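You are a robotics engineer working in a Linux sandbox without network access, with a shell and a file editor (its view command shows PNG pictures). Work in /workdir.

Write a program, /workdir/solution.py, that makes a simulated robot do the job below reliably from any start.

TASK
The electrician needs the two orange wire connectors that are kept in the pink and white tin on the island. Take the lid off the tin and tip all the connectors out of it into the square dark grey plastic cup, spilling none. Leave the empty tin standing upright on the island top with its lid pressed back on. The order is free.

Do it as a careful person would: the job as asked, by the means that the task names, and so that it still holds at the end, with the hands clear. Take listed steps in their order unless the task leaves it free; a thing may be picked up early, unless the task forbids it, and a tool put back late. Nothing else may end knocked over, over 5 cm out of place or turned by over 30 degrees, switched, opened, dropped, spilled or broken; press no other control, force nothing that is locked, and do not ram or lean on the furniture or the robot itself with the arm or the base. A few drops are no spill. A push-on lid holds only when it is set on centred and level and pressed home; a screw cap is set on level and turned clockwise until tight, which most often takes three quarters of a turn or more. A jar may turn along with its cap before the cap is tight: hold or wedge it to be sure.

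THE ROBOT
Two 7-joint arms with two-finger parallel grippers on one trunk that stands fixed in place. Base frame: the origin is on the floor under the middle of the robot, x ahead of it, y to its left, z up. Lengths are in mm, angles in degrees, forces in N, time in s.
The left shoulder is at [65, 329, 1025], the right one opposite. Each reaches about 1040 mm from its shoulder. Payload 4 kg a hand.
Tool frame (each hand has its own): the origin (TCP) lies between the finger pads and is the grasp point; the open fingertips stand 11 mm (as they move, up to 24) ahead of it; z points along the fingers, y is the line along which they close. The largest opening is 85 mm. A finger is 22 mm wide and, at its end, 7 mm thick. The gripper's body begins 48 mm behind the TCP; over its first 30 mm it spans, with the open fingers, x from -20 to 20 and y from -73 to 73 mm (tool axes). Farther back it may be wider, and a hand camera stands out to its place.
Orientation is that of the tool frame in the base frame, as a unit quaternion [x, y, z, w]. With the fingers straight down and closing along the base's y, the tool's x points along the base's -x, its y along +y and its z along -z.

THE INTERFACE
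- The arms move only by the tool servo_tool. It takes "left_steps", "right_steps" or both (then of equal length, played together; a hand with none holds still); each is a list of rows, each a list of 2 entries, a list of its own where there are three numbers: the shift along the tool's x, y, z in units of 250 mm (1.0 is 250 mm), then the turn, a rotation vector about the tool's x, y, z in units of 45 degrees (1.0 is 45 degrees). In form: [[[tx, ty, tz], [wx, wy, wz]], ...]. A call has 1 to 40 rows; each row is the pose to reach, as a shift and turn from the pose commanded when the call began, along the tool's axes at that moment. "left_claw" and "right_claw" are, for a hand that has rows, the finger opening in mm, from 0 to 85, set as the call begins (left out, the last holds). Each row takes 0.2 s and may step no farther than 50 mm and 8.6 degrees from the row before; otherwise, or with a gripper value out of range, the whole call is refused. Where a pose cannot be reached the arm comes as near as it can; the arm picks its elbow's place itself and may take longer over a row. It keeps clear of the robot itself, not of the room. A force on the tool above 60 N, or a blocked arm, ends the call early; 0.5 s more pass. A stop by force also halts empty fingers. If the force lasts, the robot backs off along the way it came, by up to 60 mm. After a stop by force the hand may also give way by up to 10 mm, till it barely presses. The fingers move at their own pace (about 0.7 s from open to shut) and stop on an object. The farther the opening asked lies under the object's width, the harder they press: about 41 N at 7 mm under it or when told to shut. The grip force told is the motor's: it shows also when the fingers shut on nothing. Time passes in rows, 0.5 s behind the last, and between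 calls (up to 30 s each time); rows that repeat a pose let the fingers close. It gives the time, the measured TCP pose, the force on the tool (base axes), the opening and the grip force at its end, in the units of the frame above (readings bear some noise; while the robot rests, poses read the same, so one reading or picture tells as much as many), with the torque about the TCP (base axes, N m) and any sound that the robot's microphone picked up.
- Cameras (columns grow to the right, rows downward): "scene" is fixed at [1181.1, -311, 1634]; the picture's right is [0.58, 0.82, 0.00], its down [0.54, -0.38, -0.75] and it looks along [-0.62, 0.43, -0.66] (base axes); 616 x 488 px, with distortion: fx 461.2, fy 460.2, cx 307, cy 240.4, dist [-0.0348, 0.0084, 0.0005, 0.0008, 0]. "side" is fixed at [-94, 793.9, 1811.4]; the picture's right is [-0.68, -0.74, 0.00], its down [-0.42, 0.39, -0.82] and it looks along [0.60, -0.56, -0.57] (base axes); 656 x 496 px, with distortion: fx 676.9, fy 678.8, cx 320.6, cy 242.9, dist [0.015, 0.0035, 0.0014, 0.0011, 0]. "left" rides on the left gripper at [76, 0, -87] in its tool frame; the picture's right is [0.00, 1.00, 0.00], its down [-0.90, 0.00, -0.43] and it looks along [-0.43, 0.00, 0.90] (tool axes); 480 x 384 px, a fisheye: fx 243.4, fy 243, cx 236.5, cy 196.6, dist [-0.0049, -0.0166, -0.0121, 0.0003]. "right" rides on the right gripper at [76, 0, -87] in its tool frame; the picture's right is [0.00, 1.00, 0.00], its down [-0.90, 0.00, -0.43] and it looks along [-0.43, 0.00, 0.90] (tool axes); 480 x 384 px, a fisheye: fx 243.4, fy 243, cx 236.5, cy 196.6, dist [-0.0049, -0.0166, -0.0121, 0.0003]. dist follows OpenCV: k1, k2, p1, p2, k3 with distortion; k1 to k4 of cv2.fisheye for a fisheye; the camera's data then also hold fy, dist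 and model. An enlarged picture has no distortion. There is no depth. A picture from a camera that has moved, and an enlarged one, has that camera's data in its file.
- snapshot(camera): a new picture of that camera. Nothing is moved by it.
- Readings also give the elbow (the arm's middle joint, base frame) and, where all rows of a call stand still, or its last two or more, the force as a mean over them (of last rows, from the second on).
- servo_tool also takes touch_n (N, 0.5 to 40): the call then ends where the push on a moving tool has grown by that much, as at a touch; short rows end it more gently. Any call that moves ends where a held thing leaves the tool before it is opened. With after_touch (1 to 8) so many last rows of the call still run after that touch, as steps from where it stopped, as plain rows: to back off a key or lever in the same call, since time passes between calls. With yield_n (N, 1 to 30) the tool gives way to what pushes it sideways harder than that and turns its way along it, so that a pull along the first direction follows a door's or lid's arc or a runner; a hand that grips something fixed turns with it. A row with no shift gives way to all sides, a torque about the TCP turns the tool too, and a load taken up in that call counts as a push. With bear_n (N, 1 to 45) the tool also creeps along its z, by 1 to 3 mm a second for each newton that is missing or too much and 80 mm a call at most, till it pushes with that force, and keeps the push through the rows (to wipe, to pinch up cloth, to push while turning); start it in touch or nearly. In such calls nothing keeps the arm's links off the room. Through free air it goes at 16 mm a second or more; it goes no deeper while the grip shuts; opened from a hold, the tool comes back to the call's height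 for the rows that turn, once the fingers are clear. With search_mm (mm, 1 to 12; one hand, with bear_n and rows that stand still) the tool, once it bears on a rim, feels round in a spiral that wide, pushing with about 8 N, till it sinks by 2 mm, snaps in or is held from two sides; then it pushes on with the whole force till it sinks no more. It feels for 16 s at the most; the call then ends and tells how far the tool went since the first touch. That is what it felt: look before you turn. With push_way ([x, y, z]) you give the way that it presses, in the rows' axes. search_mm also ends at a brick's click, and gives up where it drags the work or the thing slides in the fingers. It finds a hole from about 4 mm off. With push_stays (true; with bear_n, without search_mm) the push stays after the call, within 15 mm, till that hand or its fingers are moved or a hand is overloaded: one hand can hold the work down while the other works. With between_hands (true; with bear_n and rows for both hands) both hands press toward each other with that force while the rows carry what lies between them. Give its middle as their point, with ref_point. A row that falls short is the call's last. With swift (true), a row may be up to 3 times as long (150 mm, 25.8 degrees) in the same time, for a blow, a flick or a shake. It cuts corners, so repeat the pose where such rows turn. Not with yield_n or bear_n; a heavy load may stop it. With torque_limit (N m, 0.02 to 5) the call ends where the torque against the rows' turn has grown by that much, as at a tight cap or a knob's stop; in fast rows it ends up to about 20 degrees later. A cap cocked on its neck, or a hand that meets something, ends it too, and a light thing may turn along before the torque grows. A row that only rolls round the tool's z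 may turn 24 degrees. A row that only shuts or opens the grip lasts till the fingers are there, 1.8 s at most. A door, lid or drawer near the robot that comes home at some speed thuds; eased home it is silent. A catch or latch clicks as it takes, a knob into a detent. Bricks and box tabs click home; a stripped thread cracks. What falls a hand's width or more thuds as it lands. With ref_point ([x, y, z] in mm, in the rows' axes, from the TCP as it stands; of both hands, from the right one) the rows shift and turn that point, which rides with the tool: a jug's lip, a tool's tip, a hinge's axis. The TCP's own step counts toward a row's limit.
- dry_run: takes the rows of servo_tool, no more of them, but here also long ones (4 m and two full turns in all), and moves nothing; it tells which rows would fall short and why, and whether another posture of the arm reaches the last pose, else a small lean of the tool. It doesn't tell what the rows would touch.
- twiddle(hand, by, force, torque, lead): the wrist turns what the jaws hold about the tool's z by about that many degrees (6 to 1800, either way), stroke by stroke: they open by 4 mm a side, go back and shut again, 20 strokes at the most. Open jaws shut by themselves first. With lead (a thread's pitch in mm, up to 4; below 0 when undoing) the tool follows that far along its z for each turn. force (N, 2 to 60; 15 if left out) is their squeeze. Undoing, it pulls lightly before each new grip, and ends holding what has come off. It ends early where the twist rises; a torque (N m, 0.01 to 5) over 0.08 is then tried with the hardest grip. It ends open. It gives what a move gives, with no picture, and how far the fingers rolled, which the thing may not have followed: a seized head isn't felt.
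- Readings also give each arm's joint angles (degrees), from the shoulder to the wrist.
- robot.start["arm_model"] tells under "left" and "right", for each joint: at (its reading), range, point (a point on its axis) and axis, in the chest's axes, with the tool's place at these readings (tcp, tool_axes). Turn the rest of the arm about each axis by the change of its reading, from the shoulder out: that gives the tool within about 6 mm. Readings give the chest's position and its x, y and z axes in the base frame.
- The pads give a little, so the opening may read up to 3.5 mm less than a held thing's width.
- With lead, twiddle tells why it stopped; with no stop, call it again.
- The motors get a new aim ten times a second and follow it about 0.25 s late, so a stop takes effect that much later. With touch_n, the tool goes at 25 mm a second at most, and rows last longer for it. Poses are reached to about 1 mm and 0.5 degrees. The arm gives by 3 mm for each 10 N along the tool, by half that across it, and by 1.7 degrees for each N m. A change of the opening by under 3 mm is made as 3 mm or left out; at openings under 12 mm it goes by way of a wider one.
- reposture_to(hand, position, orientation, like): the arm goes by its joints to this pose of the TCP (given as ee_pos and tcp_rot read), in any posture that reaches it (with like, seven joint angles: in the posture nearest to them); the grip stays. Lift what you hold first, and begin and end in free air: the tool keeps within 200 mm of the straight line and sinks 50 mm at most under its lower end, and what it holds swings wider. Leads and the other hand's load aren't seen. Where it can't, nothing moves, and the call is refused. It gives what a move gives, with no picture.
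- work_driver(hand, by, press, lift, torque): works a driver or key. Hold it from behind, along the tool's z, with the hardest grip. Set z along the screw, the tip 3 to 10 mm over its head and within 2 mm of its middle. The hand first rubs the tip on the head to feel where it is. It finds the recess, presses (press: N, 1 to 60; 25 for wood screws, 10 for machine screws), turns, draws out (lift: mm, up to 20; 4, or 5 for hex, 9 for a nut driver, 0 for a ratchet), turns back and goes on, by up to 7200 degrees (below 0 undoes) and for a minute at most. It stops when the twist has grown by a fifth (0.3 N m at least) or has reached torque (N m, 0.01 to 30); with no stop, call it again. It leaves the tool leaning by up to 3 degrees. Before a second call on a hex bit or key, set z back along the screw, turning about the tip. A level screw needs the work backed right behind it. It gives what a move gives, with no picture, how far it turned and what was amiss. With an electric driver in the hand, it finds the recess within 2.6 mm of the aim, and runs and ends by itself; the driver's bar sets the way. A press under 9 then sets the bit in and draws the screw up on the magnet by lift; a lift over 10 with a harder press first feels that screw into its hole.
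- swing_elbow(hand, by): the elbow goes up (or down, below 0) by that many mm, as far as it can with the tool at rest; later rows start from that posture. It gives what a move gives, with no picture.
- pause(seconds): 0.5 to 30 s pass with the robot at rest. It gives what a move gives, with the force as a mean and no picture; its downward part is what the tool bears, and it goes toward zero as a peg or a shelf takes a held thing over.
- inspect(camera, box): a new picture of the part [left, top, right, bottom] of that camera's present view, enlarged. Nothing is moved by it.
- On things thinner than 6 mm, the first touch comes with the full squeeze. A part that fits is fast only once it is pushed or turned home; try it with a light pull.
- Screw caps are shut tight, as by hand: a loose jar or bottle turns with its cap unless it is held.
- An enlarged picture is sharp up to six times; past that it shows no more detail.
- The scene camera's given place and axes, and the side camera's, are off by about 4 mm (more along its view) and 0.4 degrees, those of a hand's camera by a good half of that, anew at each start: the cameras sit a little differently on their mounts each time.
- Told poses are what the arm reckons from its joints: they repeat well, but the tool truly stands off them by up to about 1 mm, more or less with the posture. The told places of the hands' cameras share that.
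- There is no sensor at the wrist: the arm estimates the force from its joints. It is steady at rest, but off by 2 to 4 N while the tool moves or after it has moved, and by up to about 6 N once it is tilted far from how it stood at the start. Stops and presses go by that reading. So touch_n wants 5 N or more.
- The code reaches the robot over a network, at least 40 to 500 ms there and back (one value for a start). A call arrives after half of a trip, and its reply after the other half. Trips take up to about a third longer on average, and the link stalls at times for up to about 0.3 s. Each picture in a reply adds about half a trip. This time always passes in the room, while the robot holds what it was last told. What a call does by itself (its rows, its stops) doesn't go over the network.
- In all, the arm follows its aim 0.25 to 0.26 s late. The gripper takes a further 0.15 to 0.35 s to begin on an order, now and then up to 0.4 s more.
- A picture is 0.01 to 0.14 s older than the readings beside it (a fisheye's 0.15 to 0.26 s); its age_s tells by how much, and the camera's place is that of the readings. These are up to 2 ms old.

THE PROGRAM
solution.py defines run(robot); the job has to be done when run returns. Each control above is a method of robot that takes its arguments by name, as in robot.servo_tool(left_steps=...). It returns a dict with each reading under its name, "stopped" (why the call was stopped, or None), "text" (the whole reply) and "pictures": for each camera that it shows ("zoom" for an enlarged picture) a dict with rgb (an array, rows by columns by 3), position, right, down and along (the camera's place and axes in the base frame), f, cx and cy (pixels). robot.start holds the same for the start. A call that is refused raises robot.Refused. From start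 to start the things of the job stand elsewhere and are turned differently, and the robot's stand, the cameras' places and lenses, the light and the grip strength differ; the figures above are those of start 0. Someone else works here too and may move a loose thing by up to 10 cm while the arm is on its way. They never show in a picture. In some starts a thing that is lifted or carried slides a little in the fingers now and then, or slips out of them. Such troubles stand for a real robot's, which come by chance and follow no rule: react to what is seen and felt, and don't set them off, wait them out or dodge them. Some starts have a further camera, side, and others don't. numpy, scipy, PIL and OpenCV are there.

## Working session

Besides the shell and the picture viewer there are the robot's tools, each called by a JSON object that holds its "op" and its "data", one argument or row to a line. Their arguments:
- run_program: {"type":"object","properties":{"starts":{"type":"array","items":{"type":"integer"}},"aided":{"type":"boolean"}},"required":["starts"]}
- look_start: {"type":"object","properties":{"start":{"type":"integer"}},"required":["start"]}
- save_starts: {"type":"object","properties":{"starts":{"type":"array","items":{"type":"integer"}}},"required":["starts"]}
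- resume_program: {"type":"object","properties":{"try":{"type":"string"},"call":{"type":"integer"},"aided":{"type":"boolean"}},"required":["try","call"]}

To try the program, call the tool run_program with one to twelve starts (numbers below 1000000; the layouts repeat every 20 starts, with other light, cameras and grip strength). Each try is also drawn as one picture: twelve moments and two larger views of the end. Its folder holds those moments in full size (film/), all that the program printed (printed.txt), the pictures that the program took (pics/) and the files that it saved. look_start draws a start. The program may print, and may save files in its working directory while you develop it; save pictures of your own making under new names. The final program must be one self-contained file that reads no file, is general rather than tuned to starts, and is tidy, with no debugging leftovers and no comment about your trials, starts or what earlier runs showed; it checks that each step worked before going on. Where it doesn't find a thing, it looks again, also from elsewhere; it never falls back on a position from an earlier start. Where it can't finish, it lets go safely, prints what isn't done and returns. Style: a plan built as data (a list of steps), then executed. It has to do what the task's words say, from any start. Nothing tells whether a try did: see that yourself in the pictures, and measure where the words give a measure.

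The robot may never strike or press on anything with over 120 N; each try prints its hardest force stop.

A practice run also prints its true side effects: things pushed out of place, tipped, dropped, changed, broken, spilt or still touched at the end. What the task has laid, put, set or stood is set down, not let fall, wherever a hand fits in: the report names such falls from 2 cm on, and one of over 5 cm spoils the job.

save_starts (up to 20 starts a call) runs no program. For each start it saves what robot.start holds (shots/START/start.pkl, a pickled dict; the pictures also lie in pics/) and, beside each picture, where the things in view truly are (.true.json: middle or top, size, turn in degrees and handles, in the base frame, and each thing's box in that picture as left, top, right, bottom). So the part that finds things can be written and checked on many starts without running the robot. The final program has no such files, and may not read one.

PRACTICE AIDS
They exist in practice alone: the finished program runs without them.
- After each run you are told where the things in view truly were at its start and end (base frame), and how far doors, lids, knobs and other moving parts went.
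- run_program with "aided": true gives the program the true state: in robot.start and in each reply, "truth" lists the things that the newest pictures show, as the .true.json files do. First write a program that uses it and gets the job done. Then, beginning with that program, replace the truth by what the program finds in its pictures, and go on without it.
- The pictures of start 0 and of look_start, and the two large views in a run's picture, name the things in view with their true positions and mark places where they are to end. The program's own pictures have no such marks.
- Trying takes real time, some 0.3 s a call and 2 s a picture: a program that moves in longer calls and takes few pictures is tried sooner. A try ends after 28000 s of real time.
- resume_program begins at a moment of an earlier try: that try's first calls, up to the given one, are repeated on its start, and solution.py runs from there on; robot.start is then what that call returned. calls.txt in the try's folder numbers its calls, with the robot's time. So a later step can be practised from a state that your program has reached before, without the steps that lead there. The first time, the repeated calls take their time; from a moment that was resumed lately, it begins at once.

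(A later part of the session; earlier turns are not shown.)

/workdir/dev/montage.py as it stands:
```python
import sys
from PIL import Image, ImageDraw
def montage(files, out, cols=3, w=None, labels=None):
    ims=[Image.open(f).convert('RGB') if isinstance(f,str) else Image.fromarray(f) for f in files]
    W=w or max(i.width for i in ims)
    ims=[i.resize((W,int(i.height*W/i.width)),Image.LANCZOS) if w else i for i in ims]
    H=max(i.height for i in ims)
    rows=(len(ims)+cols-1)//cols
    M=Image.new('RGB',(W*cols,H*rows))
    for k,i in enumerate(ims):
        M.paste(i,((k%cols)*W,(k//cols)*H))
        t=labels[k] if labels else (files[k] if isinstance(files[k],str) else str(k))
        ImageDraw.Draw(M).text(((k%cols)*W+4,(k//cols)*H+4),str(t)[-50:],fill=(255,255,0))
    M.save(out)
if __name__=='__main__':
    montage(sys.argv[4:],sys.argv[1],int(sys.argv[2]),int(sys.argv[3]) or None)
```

View /workdir/dev/m1.png

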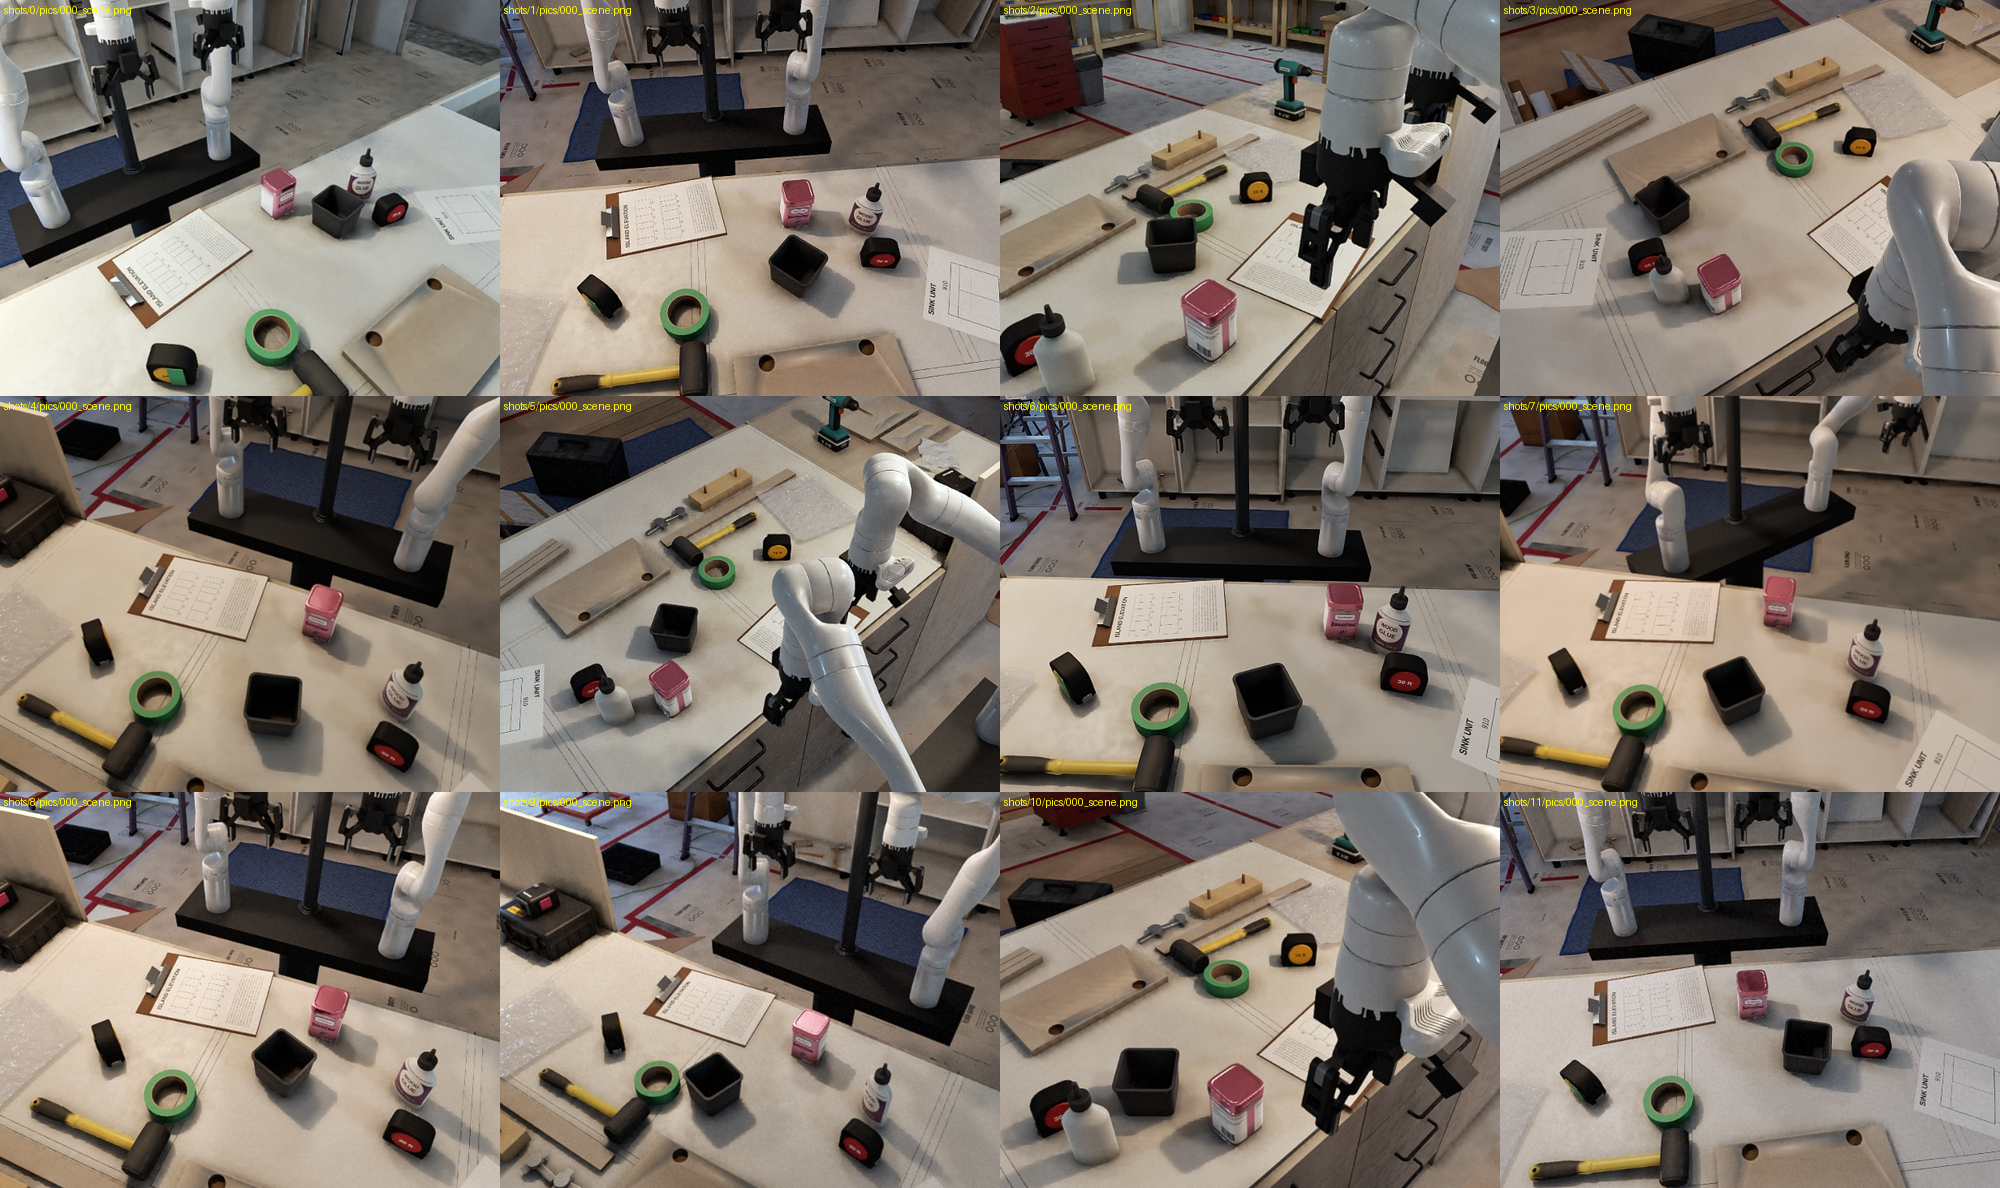

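View /workdir/dev/m2.png

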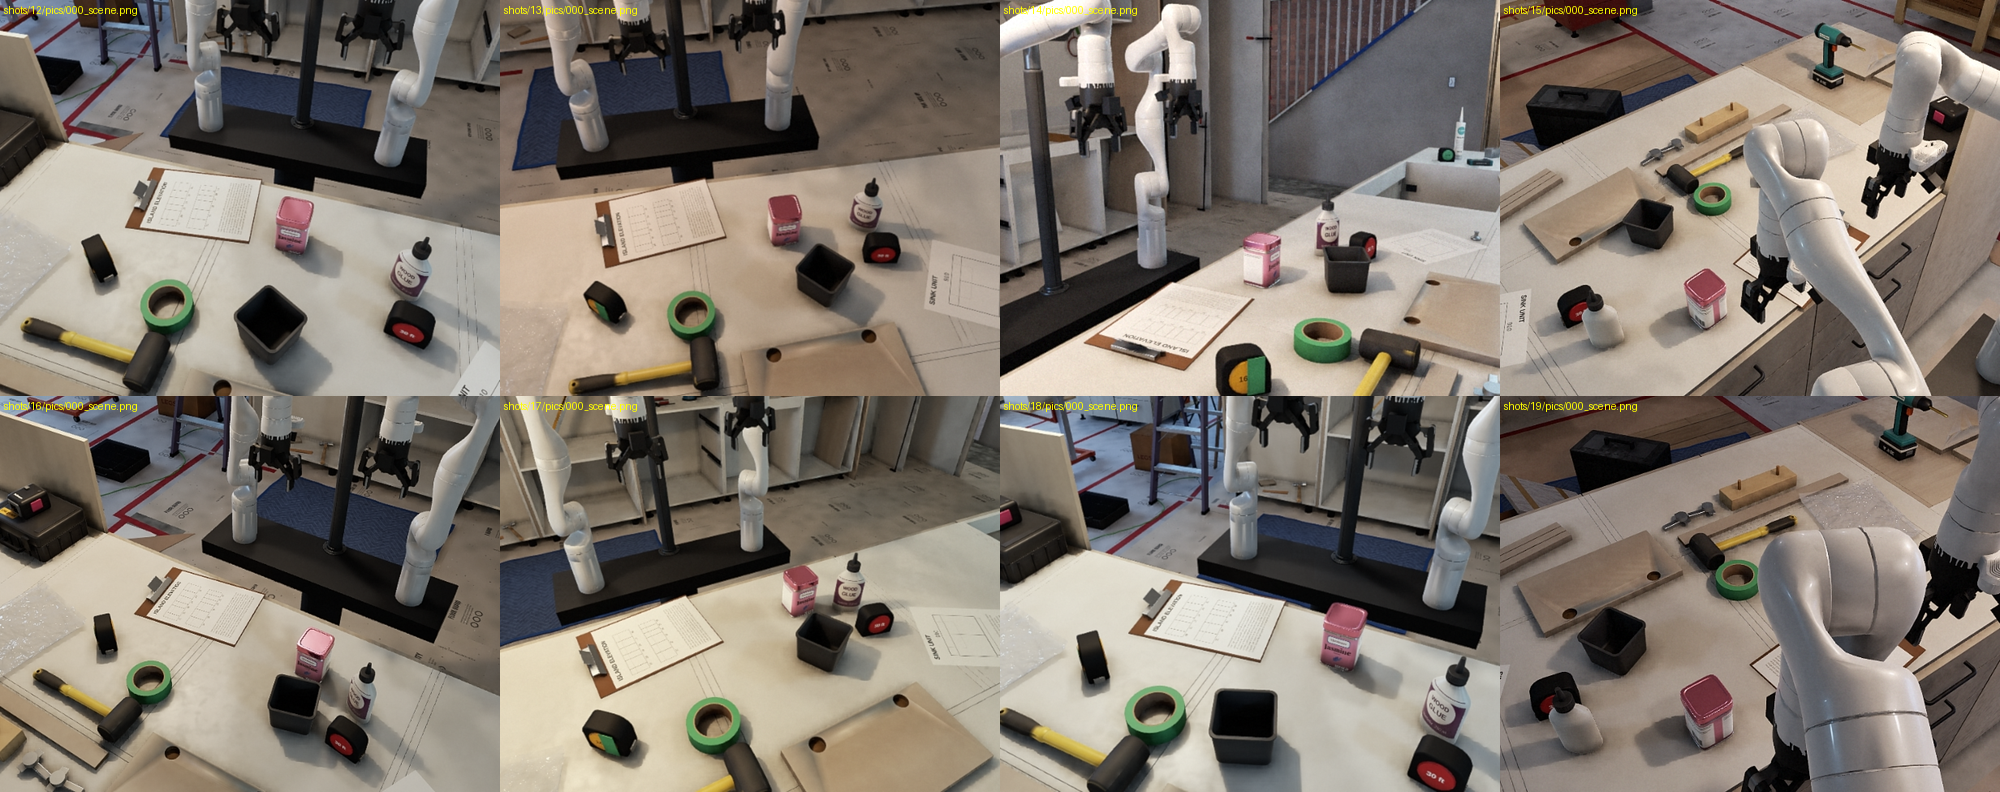

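```bash
cd /workdir; cat > dev/base.py <<'E'
import numpy as np, cv2, pickle
from scipy.spatial.transform import Rotation as Rot
def pose(r,h): return np.array(r[h+'_ee_pos'],float), Rot.from_quat(r[h+'_tcp_rot']).as_matrix()
def rows_to(p0,R0,p1,R1,v=40,w=7.5,nmin=2):
    rv=Rot.from_matrix(R0.T@R1).as_rotvec(degrees=True); d=R0.T@(p1-p0)
    n=max(nmin,int(np.ceil(max(np.linalg.norm(d)/v,np.linalg.norm(rv)/w))))
    return [[list(d*k/n/250),list(rv*k/n/45)] for k in range(1,n+1)]
class D:
    def __init__(s,robot): s.r=robot; s.last=robot.start; s.log=[]
    def go(s,h,p,R,claw=None,v=40,w=7.5,quiet=False,**kw):
        p0,R0=pose(s.last,h)
        a={h+'_steps':rows_to(p0,R0,np.array(p,float),R,v,w)}
        if claw is not None: a[h+'_claw']=claw
        s.last=s.r.servo_tool(**a,**kw)
        if not quiet: print('GO',h,np.round(p,1),'->',s.brief(h))
        return s.last
    def brief(s,h):
        r=s.last
        return {k.replace(h+'_',''):r[k] for k in r if k.startswith(h+'_') or k in('stopped','time_s')}
    def keep(s,name,r):
        pickle.dump(r,open(name+'.pkl','wb'))
    def truth(s,name,r=None):
        for t in (r or s.last).get('truth',[]):
            if t['name']==name: return t
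def down(yaw):
    c,s=np.cos(np.radians(yaw)),np.sin(np.radians(yaw))
    x=np.array([c,s,0]); z=np.array([0,0,-1.]); return np.column_stack([x,np.cross(z,x),z])
def side(yaw,tilt):
    c,s=np.cos(np.radians(yaw)),np.sin(np.radians(yaw)); t=np.radians(tilt)
    d=np.array([c,s,0]); up=np.array([0,0,1.])
    z=np.cos(t)*d-np.sin(t)*up; x=np.sin(t)*d+np.cos(t)*up
    return np.column_stack([x,np.cross(z,x),z])
E
cat dev/base.py > solution.py; cat >> solution.py <<'E'
def run(robot):
    d=D(robot)
    print(robot.start.get('truth'))
    tin=np.array([581,210,1006.])
    r=d.go('left',tin+[0,0,120],down(180))
    print(r['text']); print(r.keys(), list(r['pictures']))
    r=robot.snapshot(camera='left'); print(r['text']); d.keep('a',r)
    r=robot.inspect(camera='left',box=[160,90,320,250]); print(r['text']); d.keep('b',r)
    r=d.go('left',tin+[0,0,30],down(180))
    r=robot.snapshot(camera='left'); d.keep('c',r)
    r=robot.inspect(camera='left',box=[120,100,360,292]); d.keep('d',r)
    r=robot.inspect(camera='scene',box=[290,150,400,290]); d.keep('e',r)
    r=robot.inspect(camera='side',box=[240,240,400,400]); d.keep('f',r)
    r=robot.inspect(camera='scene',box=[370,210,470,310]); d.keep('g',r)
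    r=robot.inspect(camera='side',box=[240,100,500,400]); d.keep('h',r)
    print(robot.dry_run(right_steps=[[[0,0,1],[0,0,0]],[[-4,0,1],[0,0,0]]]))
E
```

```text
(no output)
```

{"op": "run_program", "data": {
  "starts": [0],
  "aided": true
}}

```text
start 0: the program ran to its end; ended at 7 s after 11 calls; force stops 0; side effects: none; picture: runs/002_start0/film.png
truly, at the start (base frame, mm): tea tin middle [581.0, 210.0, 946.0], turned 90.0 degrees; parts cup middle [719.0, 301.0, 932.0], turned 9.0 degrees; island top top [1000.0, 0.0, 890.0], turned 90.0 degrees; lid middle [581.0, 210.0, 997.0], turned 90.0 degrees; fitting list middle [575.0, -95.0, 893.0], its own corners [[662.0, 58.0, 893.0], [448.0, 28.0, 893.0], [487.0, -248.0, 893.0], [701.0, -218.0, 893.0]], 100% lying open; clipboard middle [577.0, -113.0, 896.0], turned -172.0 degrees; first clipboard clip middle [597.0, -254.0, 908.0], turned to -0.0 degrees (shut 0.0, open 30.0)
truly, at the end (base frame, mm): tea tin middle [581.0, 210.0, 946.0], turned 90.0 degrees; parts cup middle [719.0, 301.0, 932.0], turned 9.0 degrees; island top top [1000.0, 0.0, 890.0], turned 90.0 degrees; lid middle [581.0, 210.0, 997.0], turned 90.0 degrees; glue bottle middle [688.0, 427.0, 982.0], turned 55.0 degrees; island pan unit upper drawer middle [648.0, 272.0, 775.0], slid to 0.0 (shut 0.0, open 454.0); tape measure middle [793.0, 439.0, 929.0], turned 80.0 degrees; fitting list middle [575.0, -95.0, 893.0], its own corners [[662.0, 58.0, 893.0], [448.0, 28.0, 893.0], [487.0, -248.0, 893.0], [701.0, -218.0, 893.0]], 100% lying open; red tape measure hook middle [797.0, 460.0, 901.0], slid to -0.0 (shut 0.0, open 75.0); clipboard middle [577.0, -113.0, 896.0], turned -172.0 degrees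; tape roll middle [889.0, -51.0, 908.0], turned 90.0 degrees; first clipboard clip middle [597.0, -254.0, 908.0], turned to -0.0 degrees (shut 0.0, open 30.0)
truly, parts that move: first clipboard clip turns from 0 (shut) to 30 (open) degrees: -0 at the start, -0 to -0 on the way, -0 at the end; island pan unit upper drawer slides from 0 (shut) to 454 (open) mm: 0 at the start, 0 to 0 on the way, 0 at the end; red tape measure hook slides from 0 (shut) to 75 (open) mm: -0 at the start, -0 to -0 on the way, -0 at the end
 'finger_force': 0.0, 'joint angles': [24.1, 32.7, 21.5, 65.1, -11.6, 84.3, 175.4], 'elbow': [271.9, 242.0, 1376.9]}
{'stopped': None, 'text': 'right hand would fall short: row 2 (row 2: joint 4 at its end (1 is at the shoulder); short by 674.0 mm and 0.0 degrees; no clear posture reaches the last pose from here)', 'right hand would fall short': 'row 2 (row 2: joint 4 at its end (1 is at the shoulder); short by 674.0 mm and 0.0 degrees; no clear posture reaches the last pose from here)', 'truth': [{'name': 'tea tin', 'centre': [581.0, 210.0, 946.0], 'size': [74.0, 74.0, 113.0], 'yaw': 90.0, 'tilt': 0, 'foot_top_z': [890.0, 1003.0]}, {'name': 'parts cup', 'centre': [719.0, 301.0, 932.0], 'size': [105.0, 100.0, 85.0], 'yaw': 9.0, 'tilt': 0, 'foot_top_z': [890.0, 975.0]}, {'name': 'island top', 'top': [1000.0, 0.0, 890.0], 'size': [2200.0, 920.0], 'yaw': 90.0}, {'name': 'lid', 'centre': [581.0, 210.0, 997.0], 'size': [82.0, 82.0, 18.0], 'yaw': 90.0, 'tilt': 0, 'foot_top_z': [988.0, 1006.0]}, {'name': 'glue bottle', 'centre': [688.0, 427.0, 982.0], 'size': [76.0, 46.0, 185.0], 'yaw': 55.0, 'tilt': 0, 'foot_top_z': [890.0, 1075.0]}, {'name': 'island pan unit upper drawer', 'centre': [648.0, 272.0, 775.0], 'handles': [[405.0, 273.0, 822.0]], 'moves': 'slides',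 'axis': [-1.0, 0.0, 0.0], 'now': 0.0, 'shut_open': [0.0, 454.0]}, {'name': 'tape measure', 'centre': [793.0, 439.0, 929.0], 'size': [86.0, 44.0, 78.0], 'yaw': 80.0, 'tilt': 0, 'foot_top_z': [890.0, 968.0]}, {'name': 'fitting list', 'centre': [575.0, -95.0, 893.0], 'corners': [[448.0, 28.0, 893.0], [487.0, -248.0, 893.0], [701.0, -218.0, 893.0], [662.0, 58.0, 893.0]], 'top_z': 894.0, 'own_corners': [[662.0, 58.0, 893.0], [448.0, 28.0, 893.0], [487.0, -248.0, 893.0], [701.0, -218.0, 893.0]], 'lies_open': 1.0}, {'name': 'red tape measure hook', 'centre': [797.0, 460.0, 901.0], 'handles': [[801.0, 484.0, 898.0]], 'moves': 'slides', 'axis': [0.17, 0.98, 0.0], 'now': -0.0, 'shut_open': [0.0, 75.0]}, {'name': 'clipboard', 'centre': [577.0, -113.0, 896.0], 'size': [230.0, 320.0, 12.0], 'yaw': -172.0, 'tilt': 0, 'foot_top_z': [890.0, 902.0]}, {'name': 'tape roll', 'centre': [889.0, -51.0, 908.0], 'size': [110.0, 105.0, 36.0], 'yaw': 90.0, 'tilt': 0, 'foot_top_z': [890.0, 926.0]}, {'name': 'first clipboard clip', 'centre': [597.0, -254.0, 908.0], 'handles': [[600.0, -271.0, 922.0]], 'moves': 'turns', 'axis': [0.99, 0.14, 0.0], 'pivot': [597.0, -253.0, 906.0], 'now': -0.0, 'shut_open': [0.0, 30.0]}], 'pictures': {}}
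```

```bash
cd /workdir; ls -R runs/002_start0; cat runs/002_start0/calls.txt | cut -c1-300; cut -c1-600 runs/002_start0/printed.txt | sed -n 2,50p
```

```text
runs/002_start0:
a.pkl
b.pkl
c.pkl
calls.txt
d.pkl
e.pkl
f.pkl
film
film.png
g.pkl
h.pkl
pics
printed.txt
solution.py

runs/002_start0/film:
00_0s.png
01_0s.png
02_0s.png
03_6s.png
04_6s.png
05_6s.png
06_6s.png
07_6s.png
08_6s.png
09_7s.png
10_7s.png
11_7s.png

runs/002_start0/pics:
000_left.json
000_left.png
000_right.json
000_right.png
000_scene.json
000_scene.png
000_side.json
000_side.png
002_left.json
002_left.png
003_zoom.json
003_zoom.png
006_left.json
006_left.png
007_zoom.json
007_zoom.png
008_zoom.json
008_zoom.png
009_zoom.json
009_zoom.png
010_zoom.json
010_zoom.png
011_zoom.json
011_zoom.png
1 3.4 s servo_tool
2 3.5 s snapshot
3 3.8 s inspect
4 5.8 s servo_tool
5 6.0 s snapshot
6 6.2 s inspect
7 6.5 s inspect
8 6.7 s inspect
9 6.9 s inspect
10 7.2 s inspect
11 7.4 s dry_run
GO left [ 581.  210. 1126.] -> {'stopped': None, 'time_s': 3.4, 'ee_pos': [580.0, 209.8, 1127.3], 'tcp_rot': [0.0, 1.0, -0.001, 0.001], 'ft_force': [-1.5, 0.4, -0.4], 'moment': [-0.22, -0.37, -0.03], 'gripper_width': 85.2, 'finger_force': 0.0, 'joint angles': [24.3, 32.7, 26.4, 48.5, -14.3, 101.0, 175.6], 'elbow': [271.9, 241.0, 1377.0]}
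time_s: 3.4
left_ee_pos: [580.0, 209.8, 1127.3]
left_tcp_rot: [0.0, 1.0, -0.001, 0.001]
left_ft_force: [-1.5, 0.4, -0.4]
left_moment: [-0.22, -0.37, -0.03]
left_gripper_width: 85.2
left_finger_force: 0.0
left_joint angles: [24.3, 32.7, 26.4, 48.5, -14.3, 101.0, 175.6]
left_elbow: [271.9, 241.0, 1377.0]
right_ee_pos: [368.8, -73.7, 1236.1]
right_tcp_rot: [0.0, 1.0, 0.0, 0.0]
right_ft_force: [-0.2, -0.4, 0.0]
right_moment: [-0.07, -0.02, 0.0]
right_gripper_width: 85.2
right_finger_force: 0.1
right_joint angles: [39.8, 14.9, 0.5, 53.8, -0.1, 111.3, 140.6]
right_elbow: [147.2, -265.0, 1431.2]
left joints allow a turn about the tool's z of: [0.0, -360.0]
chest position: [0.0, 0.2, 1024.9]
chest axes: [[1.0, 0.0, 0.0], [0.0, 1.0, 0.0], [0.0, 0.0, 1.0]]
dict_keys(['stopped', 'text', 'time_s', 'left_ee_pos', 'left_tcp_rot', 'left_ft_force', 'left_moment', 'left_gripper_width', 'left_finger_force', 'left_joint angles', 'left_elbow', 'right_ee_pos', 'right_tcp_rot', 'right_ft_force', 'right_moment', 'right_gripper_width', 'right_finger_force', 'right_joint angles', 'right_elbow', "left joints allow a turn about the tool's z of", 'chest position', 'chest axes', 'truth', 'pictures']) []
taken
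2.68 times; it has an f, cx and cy of its own
GO left [ 581.  210. 1036.] -> {'stopped': None, 'time_s': 5.8, 'ee_pos': [582.1, 209.9, 1034.7], 'tcp_rot': [0.0, 1.0, 0.0, -0.002], 'ft_force': [-0.8, 1.3, 0.3], 'moment': [-0.34, -0.18, -0.03], 'gripper_width': 85.2, 'finger_force': 0.0, 'joint angles': [24.1, 32.7, 21.5, 65.1, -11.6, 84.3, 175.4], 'elbow': [271.9, 242.0, 1376.9]}
{'stopped': None, 'text': 'right hand would fall short: row 2 (row 2: joint 4 at its end (1 is at the shoulder); short by 674.0 mm and 0.0 degrees; no clear posture reaches the last pose from here)', 'right hand would fall short': 'row 2 (row 2: joint 4 at its end (1 is at the shoulder); short by 674.0 mm and 0.0 degrees; no clear posture reaches the last pose from here)', 'truth': [{'name': 'tea tin', 'centre': [581.0, 210.0, 946.0], 'size': [74.0, 74.0, 113.0], 'yaw': 90.0, 'tilt': 0, 'foot_top_z': [890.0, 1003.0]}, {'name': 'parts cup', 'centre': [719.0, 301.0, 932.0], 'size': [105.0, 100.0
```

```bash
cd /workdir; P=runs/002_start0/pics; python3 dev/montage.py dev/m1.png 3 640 $P/002_left.png $P/003_zoom.png $P/006_left.png $P/007_zoom.png $P/008_zoom.png $P/009_zoom.png $P/010_zoom.png $P/011_zoom.png; cat $P/003_zoom.json; python3 -c "
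from PIL import Image
import glob
for f in sorted(glob.glob('$P/*.png')): print(f, Image.open(f).size)"
```

```text
{"position": [504.1, 209.7, 1213.8], "right": [-0.0005, 1.0, -0.0015], "down": [0.9022, 0.0011, 0.4313], "along": [0.4313, -0.0011, -0.9022], "f": 652.5, "cx": 228.4, "cy": 324.4, "age_s": 0.219}runs/002_start0/pics/000_left.png (480, 384)
runs/002_start0/pics/000_right.png (480, 384)
runs/002_start0/pics/000_scene.png (616, 488)
runs/002_start0/pics/000_side.png (656, 496)
runs/002_start0/pics/002_left.png (480, 384)
runs/002_start0/pics/003_zoom.png (480, 480)
runs/002_start0/pics/006_left.png (480, 384)
runs/002_start0/pics/007_zoom.png (480, 480)
runs/002_start0/pics/008_zoom.png (616, 488)
runs/002_start0/pics/009_zoom.png (656, 502)
runs/002_start0/pics/010_zoom.png (616, 488)
runs/002_start0/pics/011_zoom.png (656, 502)
```

View /workdir/dev/m1.png

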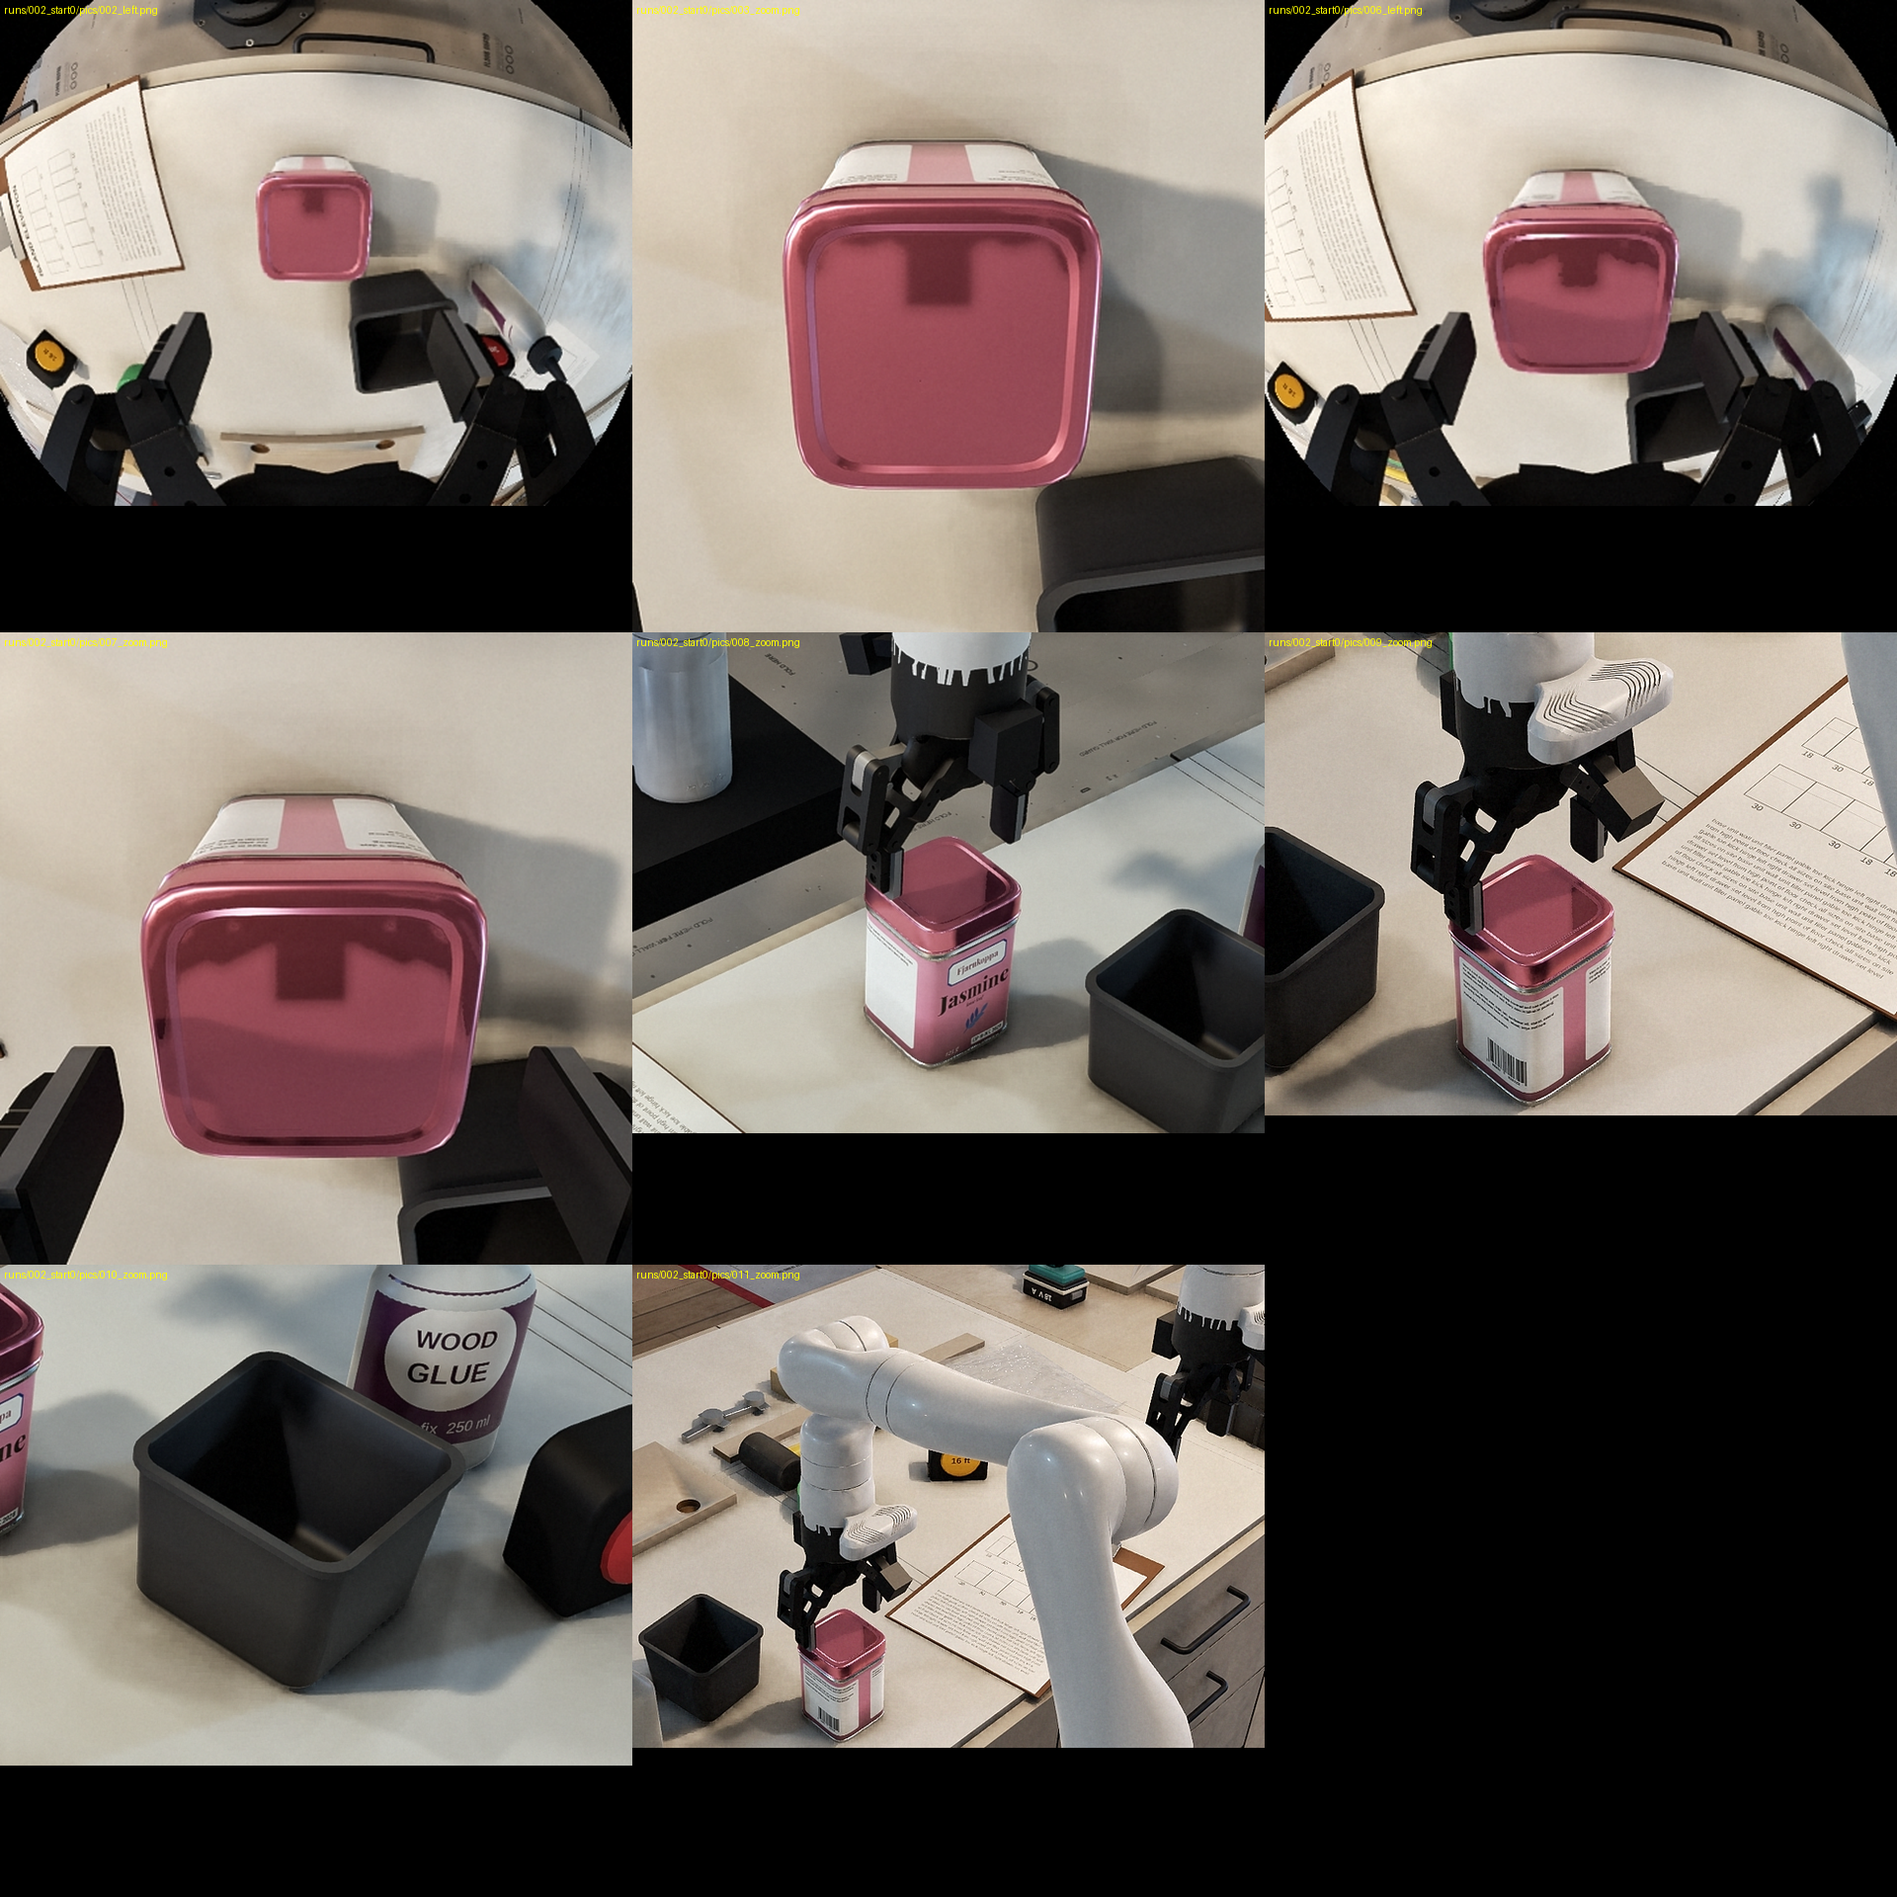

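```bash
cd /workdir; cat > dev/cam.py <<'E'
import numpy as np, cv2, json
from PIL import Image
def load(path):
    c=json.load(open(path[:-4]+'.json')); c={k:(np.array(v) if isinstance(v,list) else v) for k,v in c.items()}
    c['rgb']=np.array(Image.open(path).convert('RGB')); return c
def project(c,P):
    P=np.asarray(P,float); d=P-c['position']
    x,y,z=d@c['right'],d@c['down'],d@c['along']
    k=c.get('dist'); m=c.get('model')
    if m=='fisheye':
        r=np.hypot(x,y); t=np.arctan2(r,z); t2=t*t
        s=t*(1+t2*(k[0]+t2*(k[1]+t2*(k[2]+t2*k[3]))))/np.maximum(r,1e-9); u,v=x*s,y*s
    else:
        u,v=x/z,y/z
        if k is not None:
            r2=u*u+v*v; g=1+r2*(k[0]+r2*(k[1]+r2*k[4]))
            u,v=u*g+2*k[2]*u*v+k[3]*(r2+2*u*u), v*g+k[2]*(r2+2*v*v)+2*k[3]*u*v
    return np.stack([c['f']*u+c['cx'],c.get('fy',c['f'])*v+c['cy']],-1)
def ortho(c,ctr,z,half,res=0.25):
    g=np.arange(-half,half,res)
    X,Y=np.meshgrid(ctr[0]+g,ctr[1]+g,indexing='ij')
    uv=project(c,np.stack([X,Y,np.full_like(X,z)],-1)).astype(np.float32)
    return cv2.remap(c['rgb'],uv[...,0],uv[...,1],cv2.INTER_LINEAR)
E
cat > dev/t1.py <<'E'
import sys; sys.path.insert(0,'dev')
from cam import *; from montage import montage
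out=[]
for f,ctr,z in [('003_zoom',(581,210),1004),('007_zoom',(581,210),1004),('010_zoom',(719,301),975),('011_zoom',(719,301),975)]:
    c=load(f'runs/002_start0/pics/{f}.png'); o=ortho(c,ctr,z,75,0.25)
    for k in range(0,600,40):
        o[k+20,:]=o[k+20,:]*0.6+np.array([0,100,0]); o[:,k+20]=o[:,k+20]*0.6+np.array([0,100,0])
    out.append(o)
montage(out,'dev/m1.png',2)
E
python3 dev/t1.py
```

```text
(no output)
```

View /workdir/dev/m1.png

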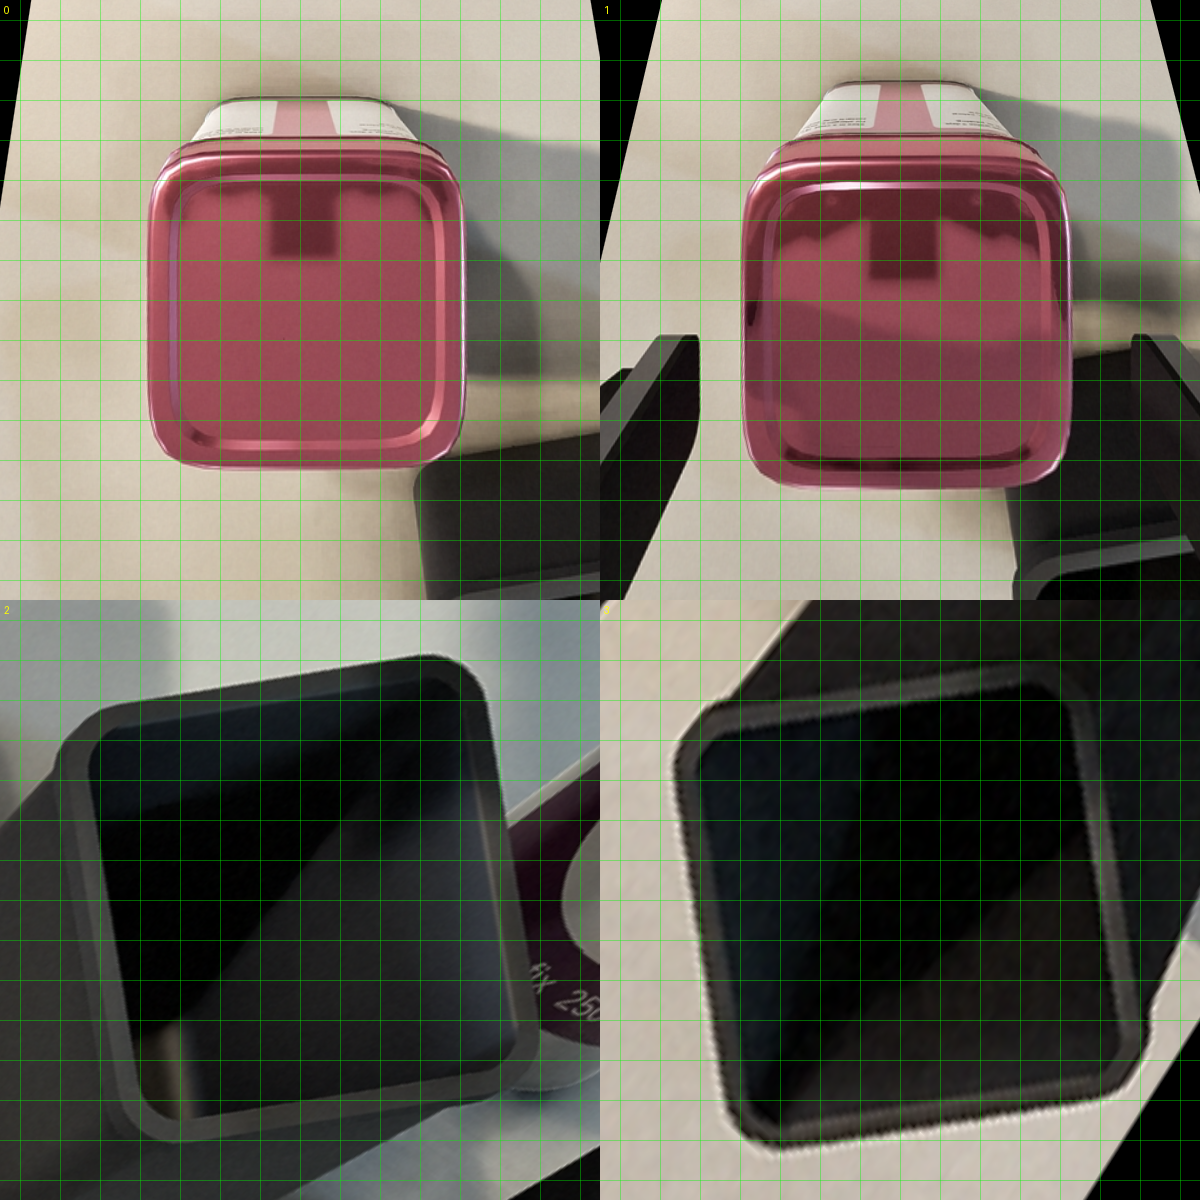

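```bash
cd /workdir; cat > dev/kin.py <<'E'
class Arm:
    def __init__(s,start,h):
        m=start['arm_model'][h]; C=np.array(start['chest axes']).T; c=np.array(start['chest position'])
        s.q0=np.radians(m['at']); s.lim=np.radians(m['range'])
        s.pt=np.array(m['point'])@C.T+c; s.ax=np.array(m['axis'])@C.T; s.ax/=np.linalg.norm(s.ax,axis=1)[:,None]
        s.p=C@np.array(m['tcp'])+c; s.R=Rot.from_matrix(C@np.array(m['tool_axes']).T).as_matrix()
        s.K=np.array([[[0,-a[2],a[1]],[a[2],0,-a[0]],[-a[1],a[0],0]] for a in s.ax]); s.K2=s.K@s.K
    def fk(s,q):
        d=q-s.q0; E=np.eye(3)+np.sin(d)[:,None,None]*s.K+(1-np.cos(d))[:,None,None]*s.K2
        R=np.eye(3); t=np.zeros(3); P=np.empty((7,3)); A=np.empty((7,3))
        for i in range(7):
            P[i]=R@s.pt[i]+t; A[i]=R@s.ax[i]; R=R@E[i]; t=P[i]-R@s.pt[i]
        return R@s.p+t,R@s.R,P,A
    def ik(s,p,R,q,it=60,center=0.0):
        q=q.copy()
        for k in range(it):
            pp,RR,P,A=s.fk(q)
            e=np.r_[(p-pp)/300,Rot.from_matrix(R@RR.T).as_rotvec()]
            if np.abs(e).max()<1e-3 and (not center or k>it//2): return q,True
            J=np.vstack([np.cross(A,pp-P).T/300,A.T]); Ji=J.T@np.linalg.inv(J@J.T+1e-3*np.eye(6))
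            dq=Ji@e
            if center and k<=it//2:
                mid=s.lim.mean(1); hw=(s.lim[:,1]-s.lim[:,0])/2; u=(q-mid)/hw
                dq+=(np.eye(7)-Ji@J)@(-center*u**3/hw)
            q=np.clip(q+dq*min(1,0.4/np.abs(dq).max()),s.lim[:,0],s.lim[:,1])
        return q,False
E
cat dev/base.py dev/kin.py > dev/lib.py
cat > dev/t2.py <<'E'
import sys; sys.path.insert(0,'dev')
from lib import *
np.set_printoptions(precision=0,suppress=True,linewidth=200)
s=pickle.load(open('shots/0/start.pkl','rb'))
L=Arm(s,'left'); print(L.fk(np.radians([24.1, 32.7, 21.5, 65.1, -11.6, 84.3, 175.4]))[:3])
A=Arm(s,'right'); rng=np.random.default_rng(0)
for k in range(14):
    q,ok=A.ik(np.array([581,210,940.]),side(90,15),np.clip(A.q0+rng.normal(0,1.2,7)*[.3,.3,.3,.3,1,1,2],A.lim[:,0],A.lim[:,1]),120,0.5)
    if ok: print(np.degrees(q),A.fk(q)[2][3])
print()
for yaw in (0,90,180,270):
    q,ok=L.ik(np.array([581,210,997.]),down(yaw),np.radians([20,30,0,70,0,80,0]),120,0.5); print(yaw,ok,np.degrees(q),L.fk(q)[2][3])
E
python3 dev/t2.py
```

```text
(array([ 582.,  210., 1035.]), array([[-1., -0., -0.],
       [-0.,  1., -0.],
       [ 0., -0., -1.]]), array([[  60.,  330.,  897.],
       [  62.,  335., 1025.],
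       [ 169.,  294., 1202.],
       [ 272.,  242., 1378.],
       [ 478.,  219., 1355.],
       [ 583.,  210., 1344.],
       [ 582.,  210., 1177.]]))
[  8.  63. -33.  77. -76.  42. 134.] [ 432. -284. 1216.]
[ 23.  58.  -4.  78.  85. -60. -45.] [ 392. -197. 1247.]
[ -2.  75. -61.  77. -38.  24. 114.] [ 464. -356. 1138.]
[  8.  64. -34.  77. -75.  41. 133.] [ 433. -286. 1215.]
[ -1.  72. -55.  77. -51.  28. 122.] [ 458. -341. 1161.]
[ 47. 116. 140.  79. 146. 103.  55.] [327. -63. 837.]
[ 47. 116. 140.  79. 146. 103.  55.] [327. -64. 837.]
[ -3.  77. -65.  77. -29.  22. 107.] [ 468. -363. 1124.]
[ 11.  62. -27.  78.  99. -46. -45.] [ 424. -266. 1227.]
[ 47. 116. 140.  79. 146. 102.  55.] [327. -64. 836.]
[ 10.  62. -28.  78. -80.  45. 135.] [ 425. -269. 1225.]
[  5.  66. -40.  77. -69.  37. 131.] [ 441. -304. 1202.]
[ -1.  73. -57.  77. -47.  27. 119.] [ 460. -346. 1154.]

0 True [ 14.  33.   3.  70.  -2.  77. -12.] [ 283.  278. 1378.]
90 True [ 27.  34.  27.  71. -15.  78. -92.] [ 274.  226. 1372.]
180 True [-14.  44. -56.  69.  35.  84. 142.] [ 336.  406. 1333.]
270 True [  5.  34. -15.  70.   8.  77.  71.] [ 293.  316. 1375.]
```

```bash
cd /workdir; cat dev/lib.py > solution.py; cat >> solution.py <<'E'
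def hold(d,h,n,claw=None,**kw):
    a={h+'_steps':[[[0,0,0],[0,0,0]]]*n}
    if claw is not None: a[h+'_claw']=claw
    d.last=d.r.servo_tool(**a,**kw); print('HOLD',d.brief(h)); return d.last
def tr(d):
    print('   TRUTH',[(t['name'],t['centre'],t.get('yaw'),t.get('tilt')) for t in d.last.get('truth',[]) if t['name'] in('tea tin','lid') or 'conn' in t['name']])
def run(robot):
    d=D(robot)
    tin=np.array([581,210,890.])
    A=Arm(robot.start,'right'); L=Arm(robot.start,'left')
    R=side(90,15); g=tin+[0,-5,50]
    pre=g-R[:,2]*120+[0,0,80]
    q,ok=A.ik(pre,R,np.radians([11,62,-27,78,99,-46,-45]),100,0.3); print(ok,np.degrees(q))
    d.last=robot.reposture_to(hand='right',position=list(pre),orientation=list(Rot.from_matrix(R).as_quat()),like=list(np.degrees(q))); print(d.brief('right'))
    d.go('right',g-R[:,2]*90,R)
    robot.snapshot(camera='right')
    d.go('right',g,R,v=20)
    hold(d,'right',5,60); tr(d)
    robot.snapshot(camera='right')
    RL=down(90); top=tin+[0,0,116]
    q,ok=L.ik(top+[0,0,100],RL,np.radians([27,34,27,71,-15,78,-92]),100,0.3); print(ok,np.degrees(q))
    d.last=robot.reposture_to(hand='left',position=list(top+[0,0,100]),orientation=list(Rot.from_matrix(RL).as_quat()),like=list(np.degrees(q))); print(d.brief('left'))
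    d.go('left',top+[0,0,25],RL,v=20)
    d.go('left',top+[0,0,25],RL,v=20)
    robot.snapshot(camera='left')
    d.go('left',top+[0,0,-3],RL,v=4,touch_n=8); tr(d)
    robot.inspect(camera='scene',box=[250,130,430,290]);robot.inspect(camera='side',box=[220,230,440,410])
    hold(d,'left',6,60); tr(d)
    robot.snapshot(camera='left')
    for k in range(1,12):
        p,_=pose(d.last,'left')
        d.last=robot.servo_tool(left_steps=[[[0,0,-1.5/250],[0,0,0]],[[0,0,-3/250],[0,0,0]]]); print(d.brief('left'),d.last['right_ft_force'],d.last['right_ee_pos'],[ (k,v) for k,v in d.last.items() if 'sound' in k or 'hear' in k]); tr(d)
    print(d.last['text'])
    robot.inspect(camera='scene',box=[250,130,430,290]);robot.inspect(camera='side',box=[220,230,440,410])
    d.go('left',top+[0,-30,130],RL)
    robot.snapshot(camera='left');robot.snapshot(camera='right')
    d.last=robot.inspect(camera='left',box=[120,60,360,300]); print(d.last.get('truth'))
E
```

```text
(no output)
```

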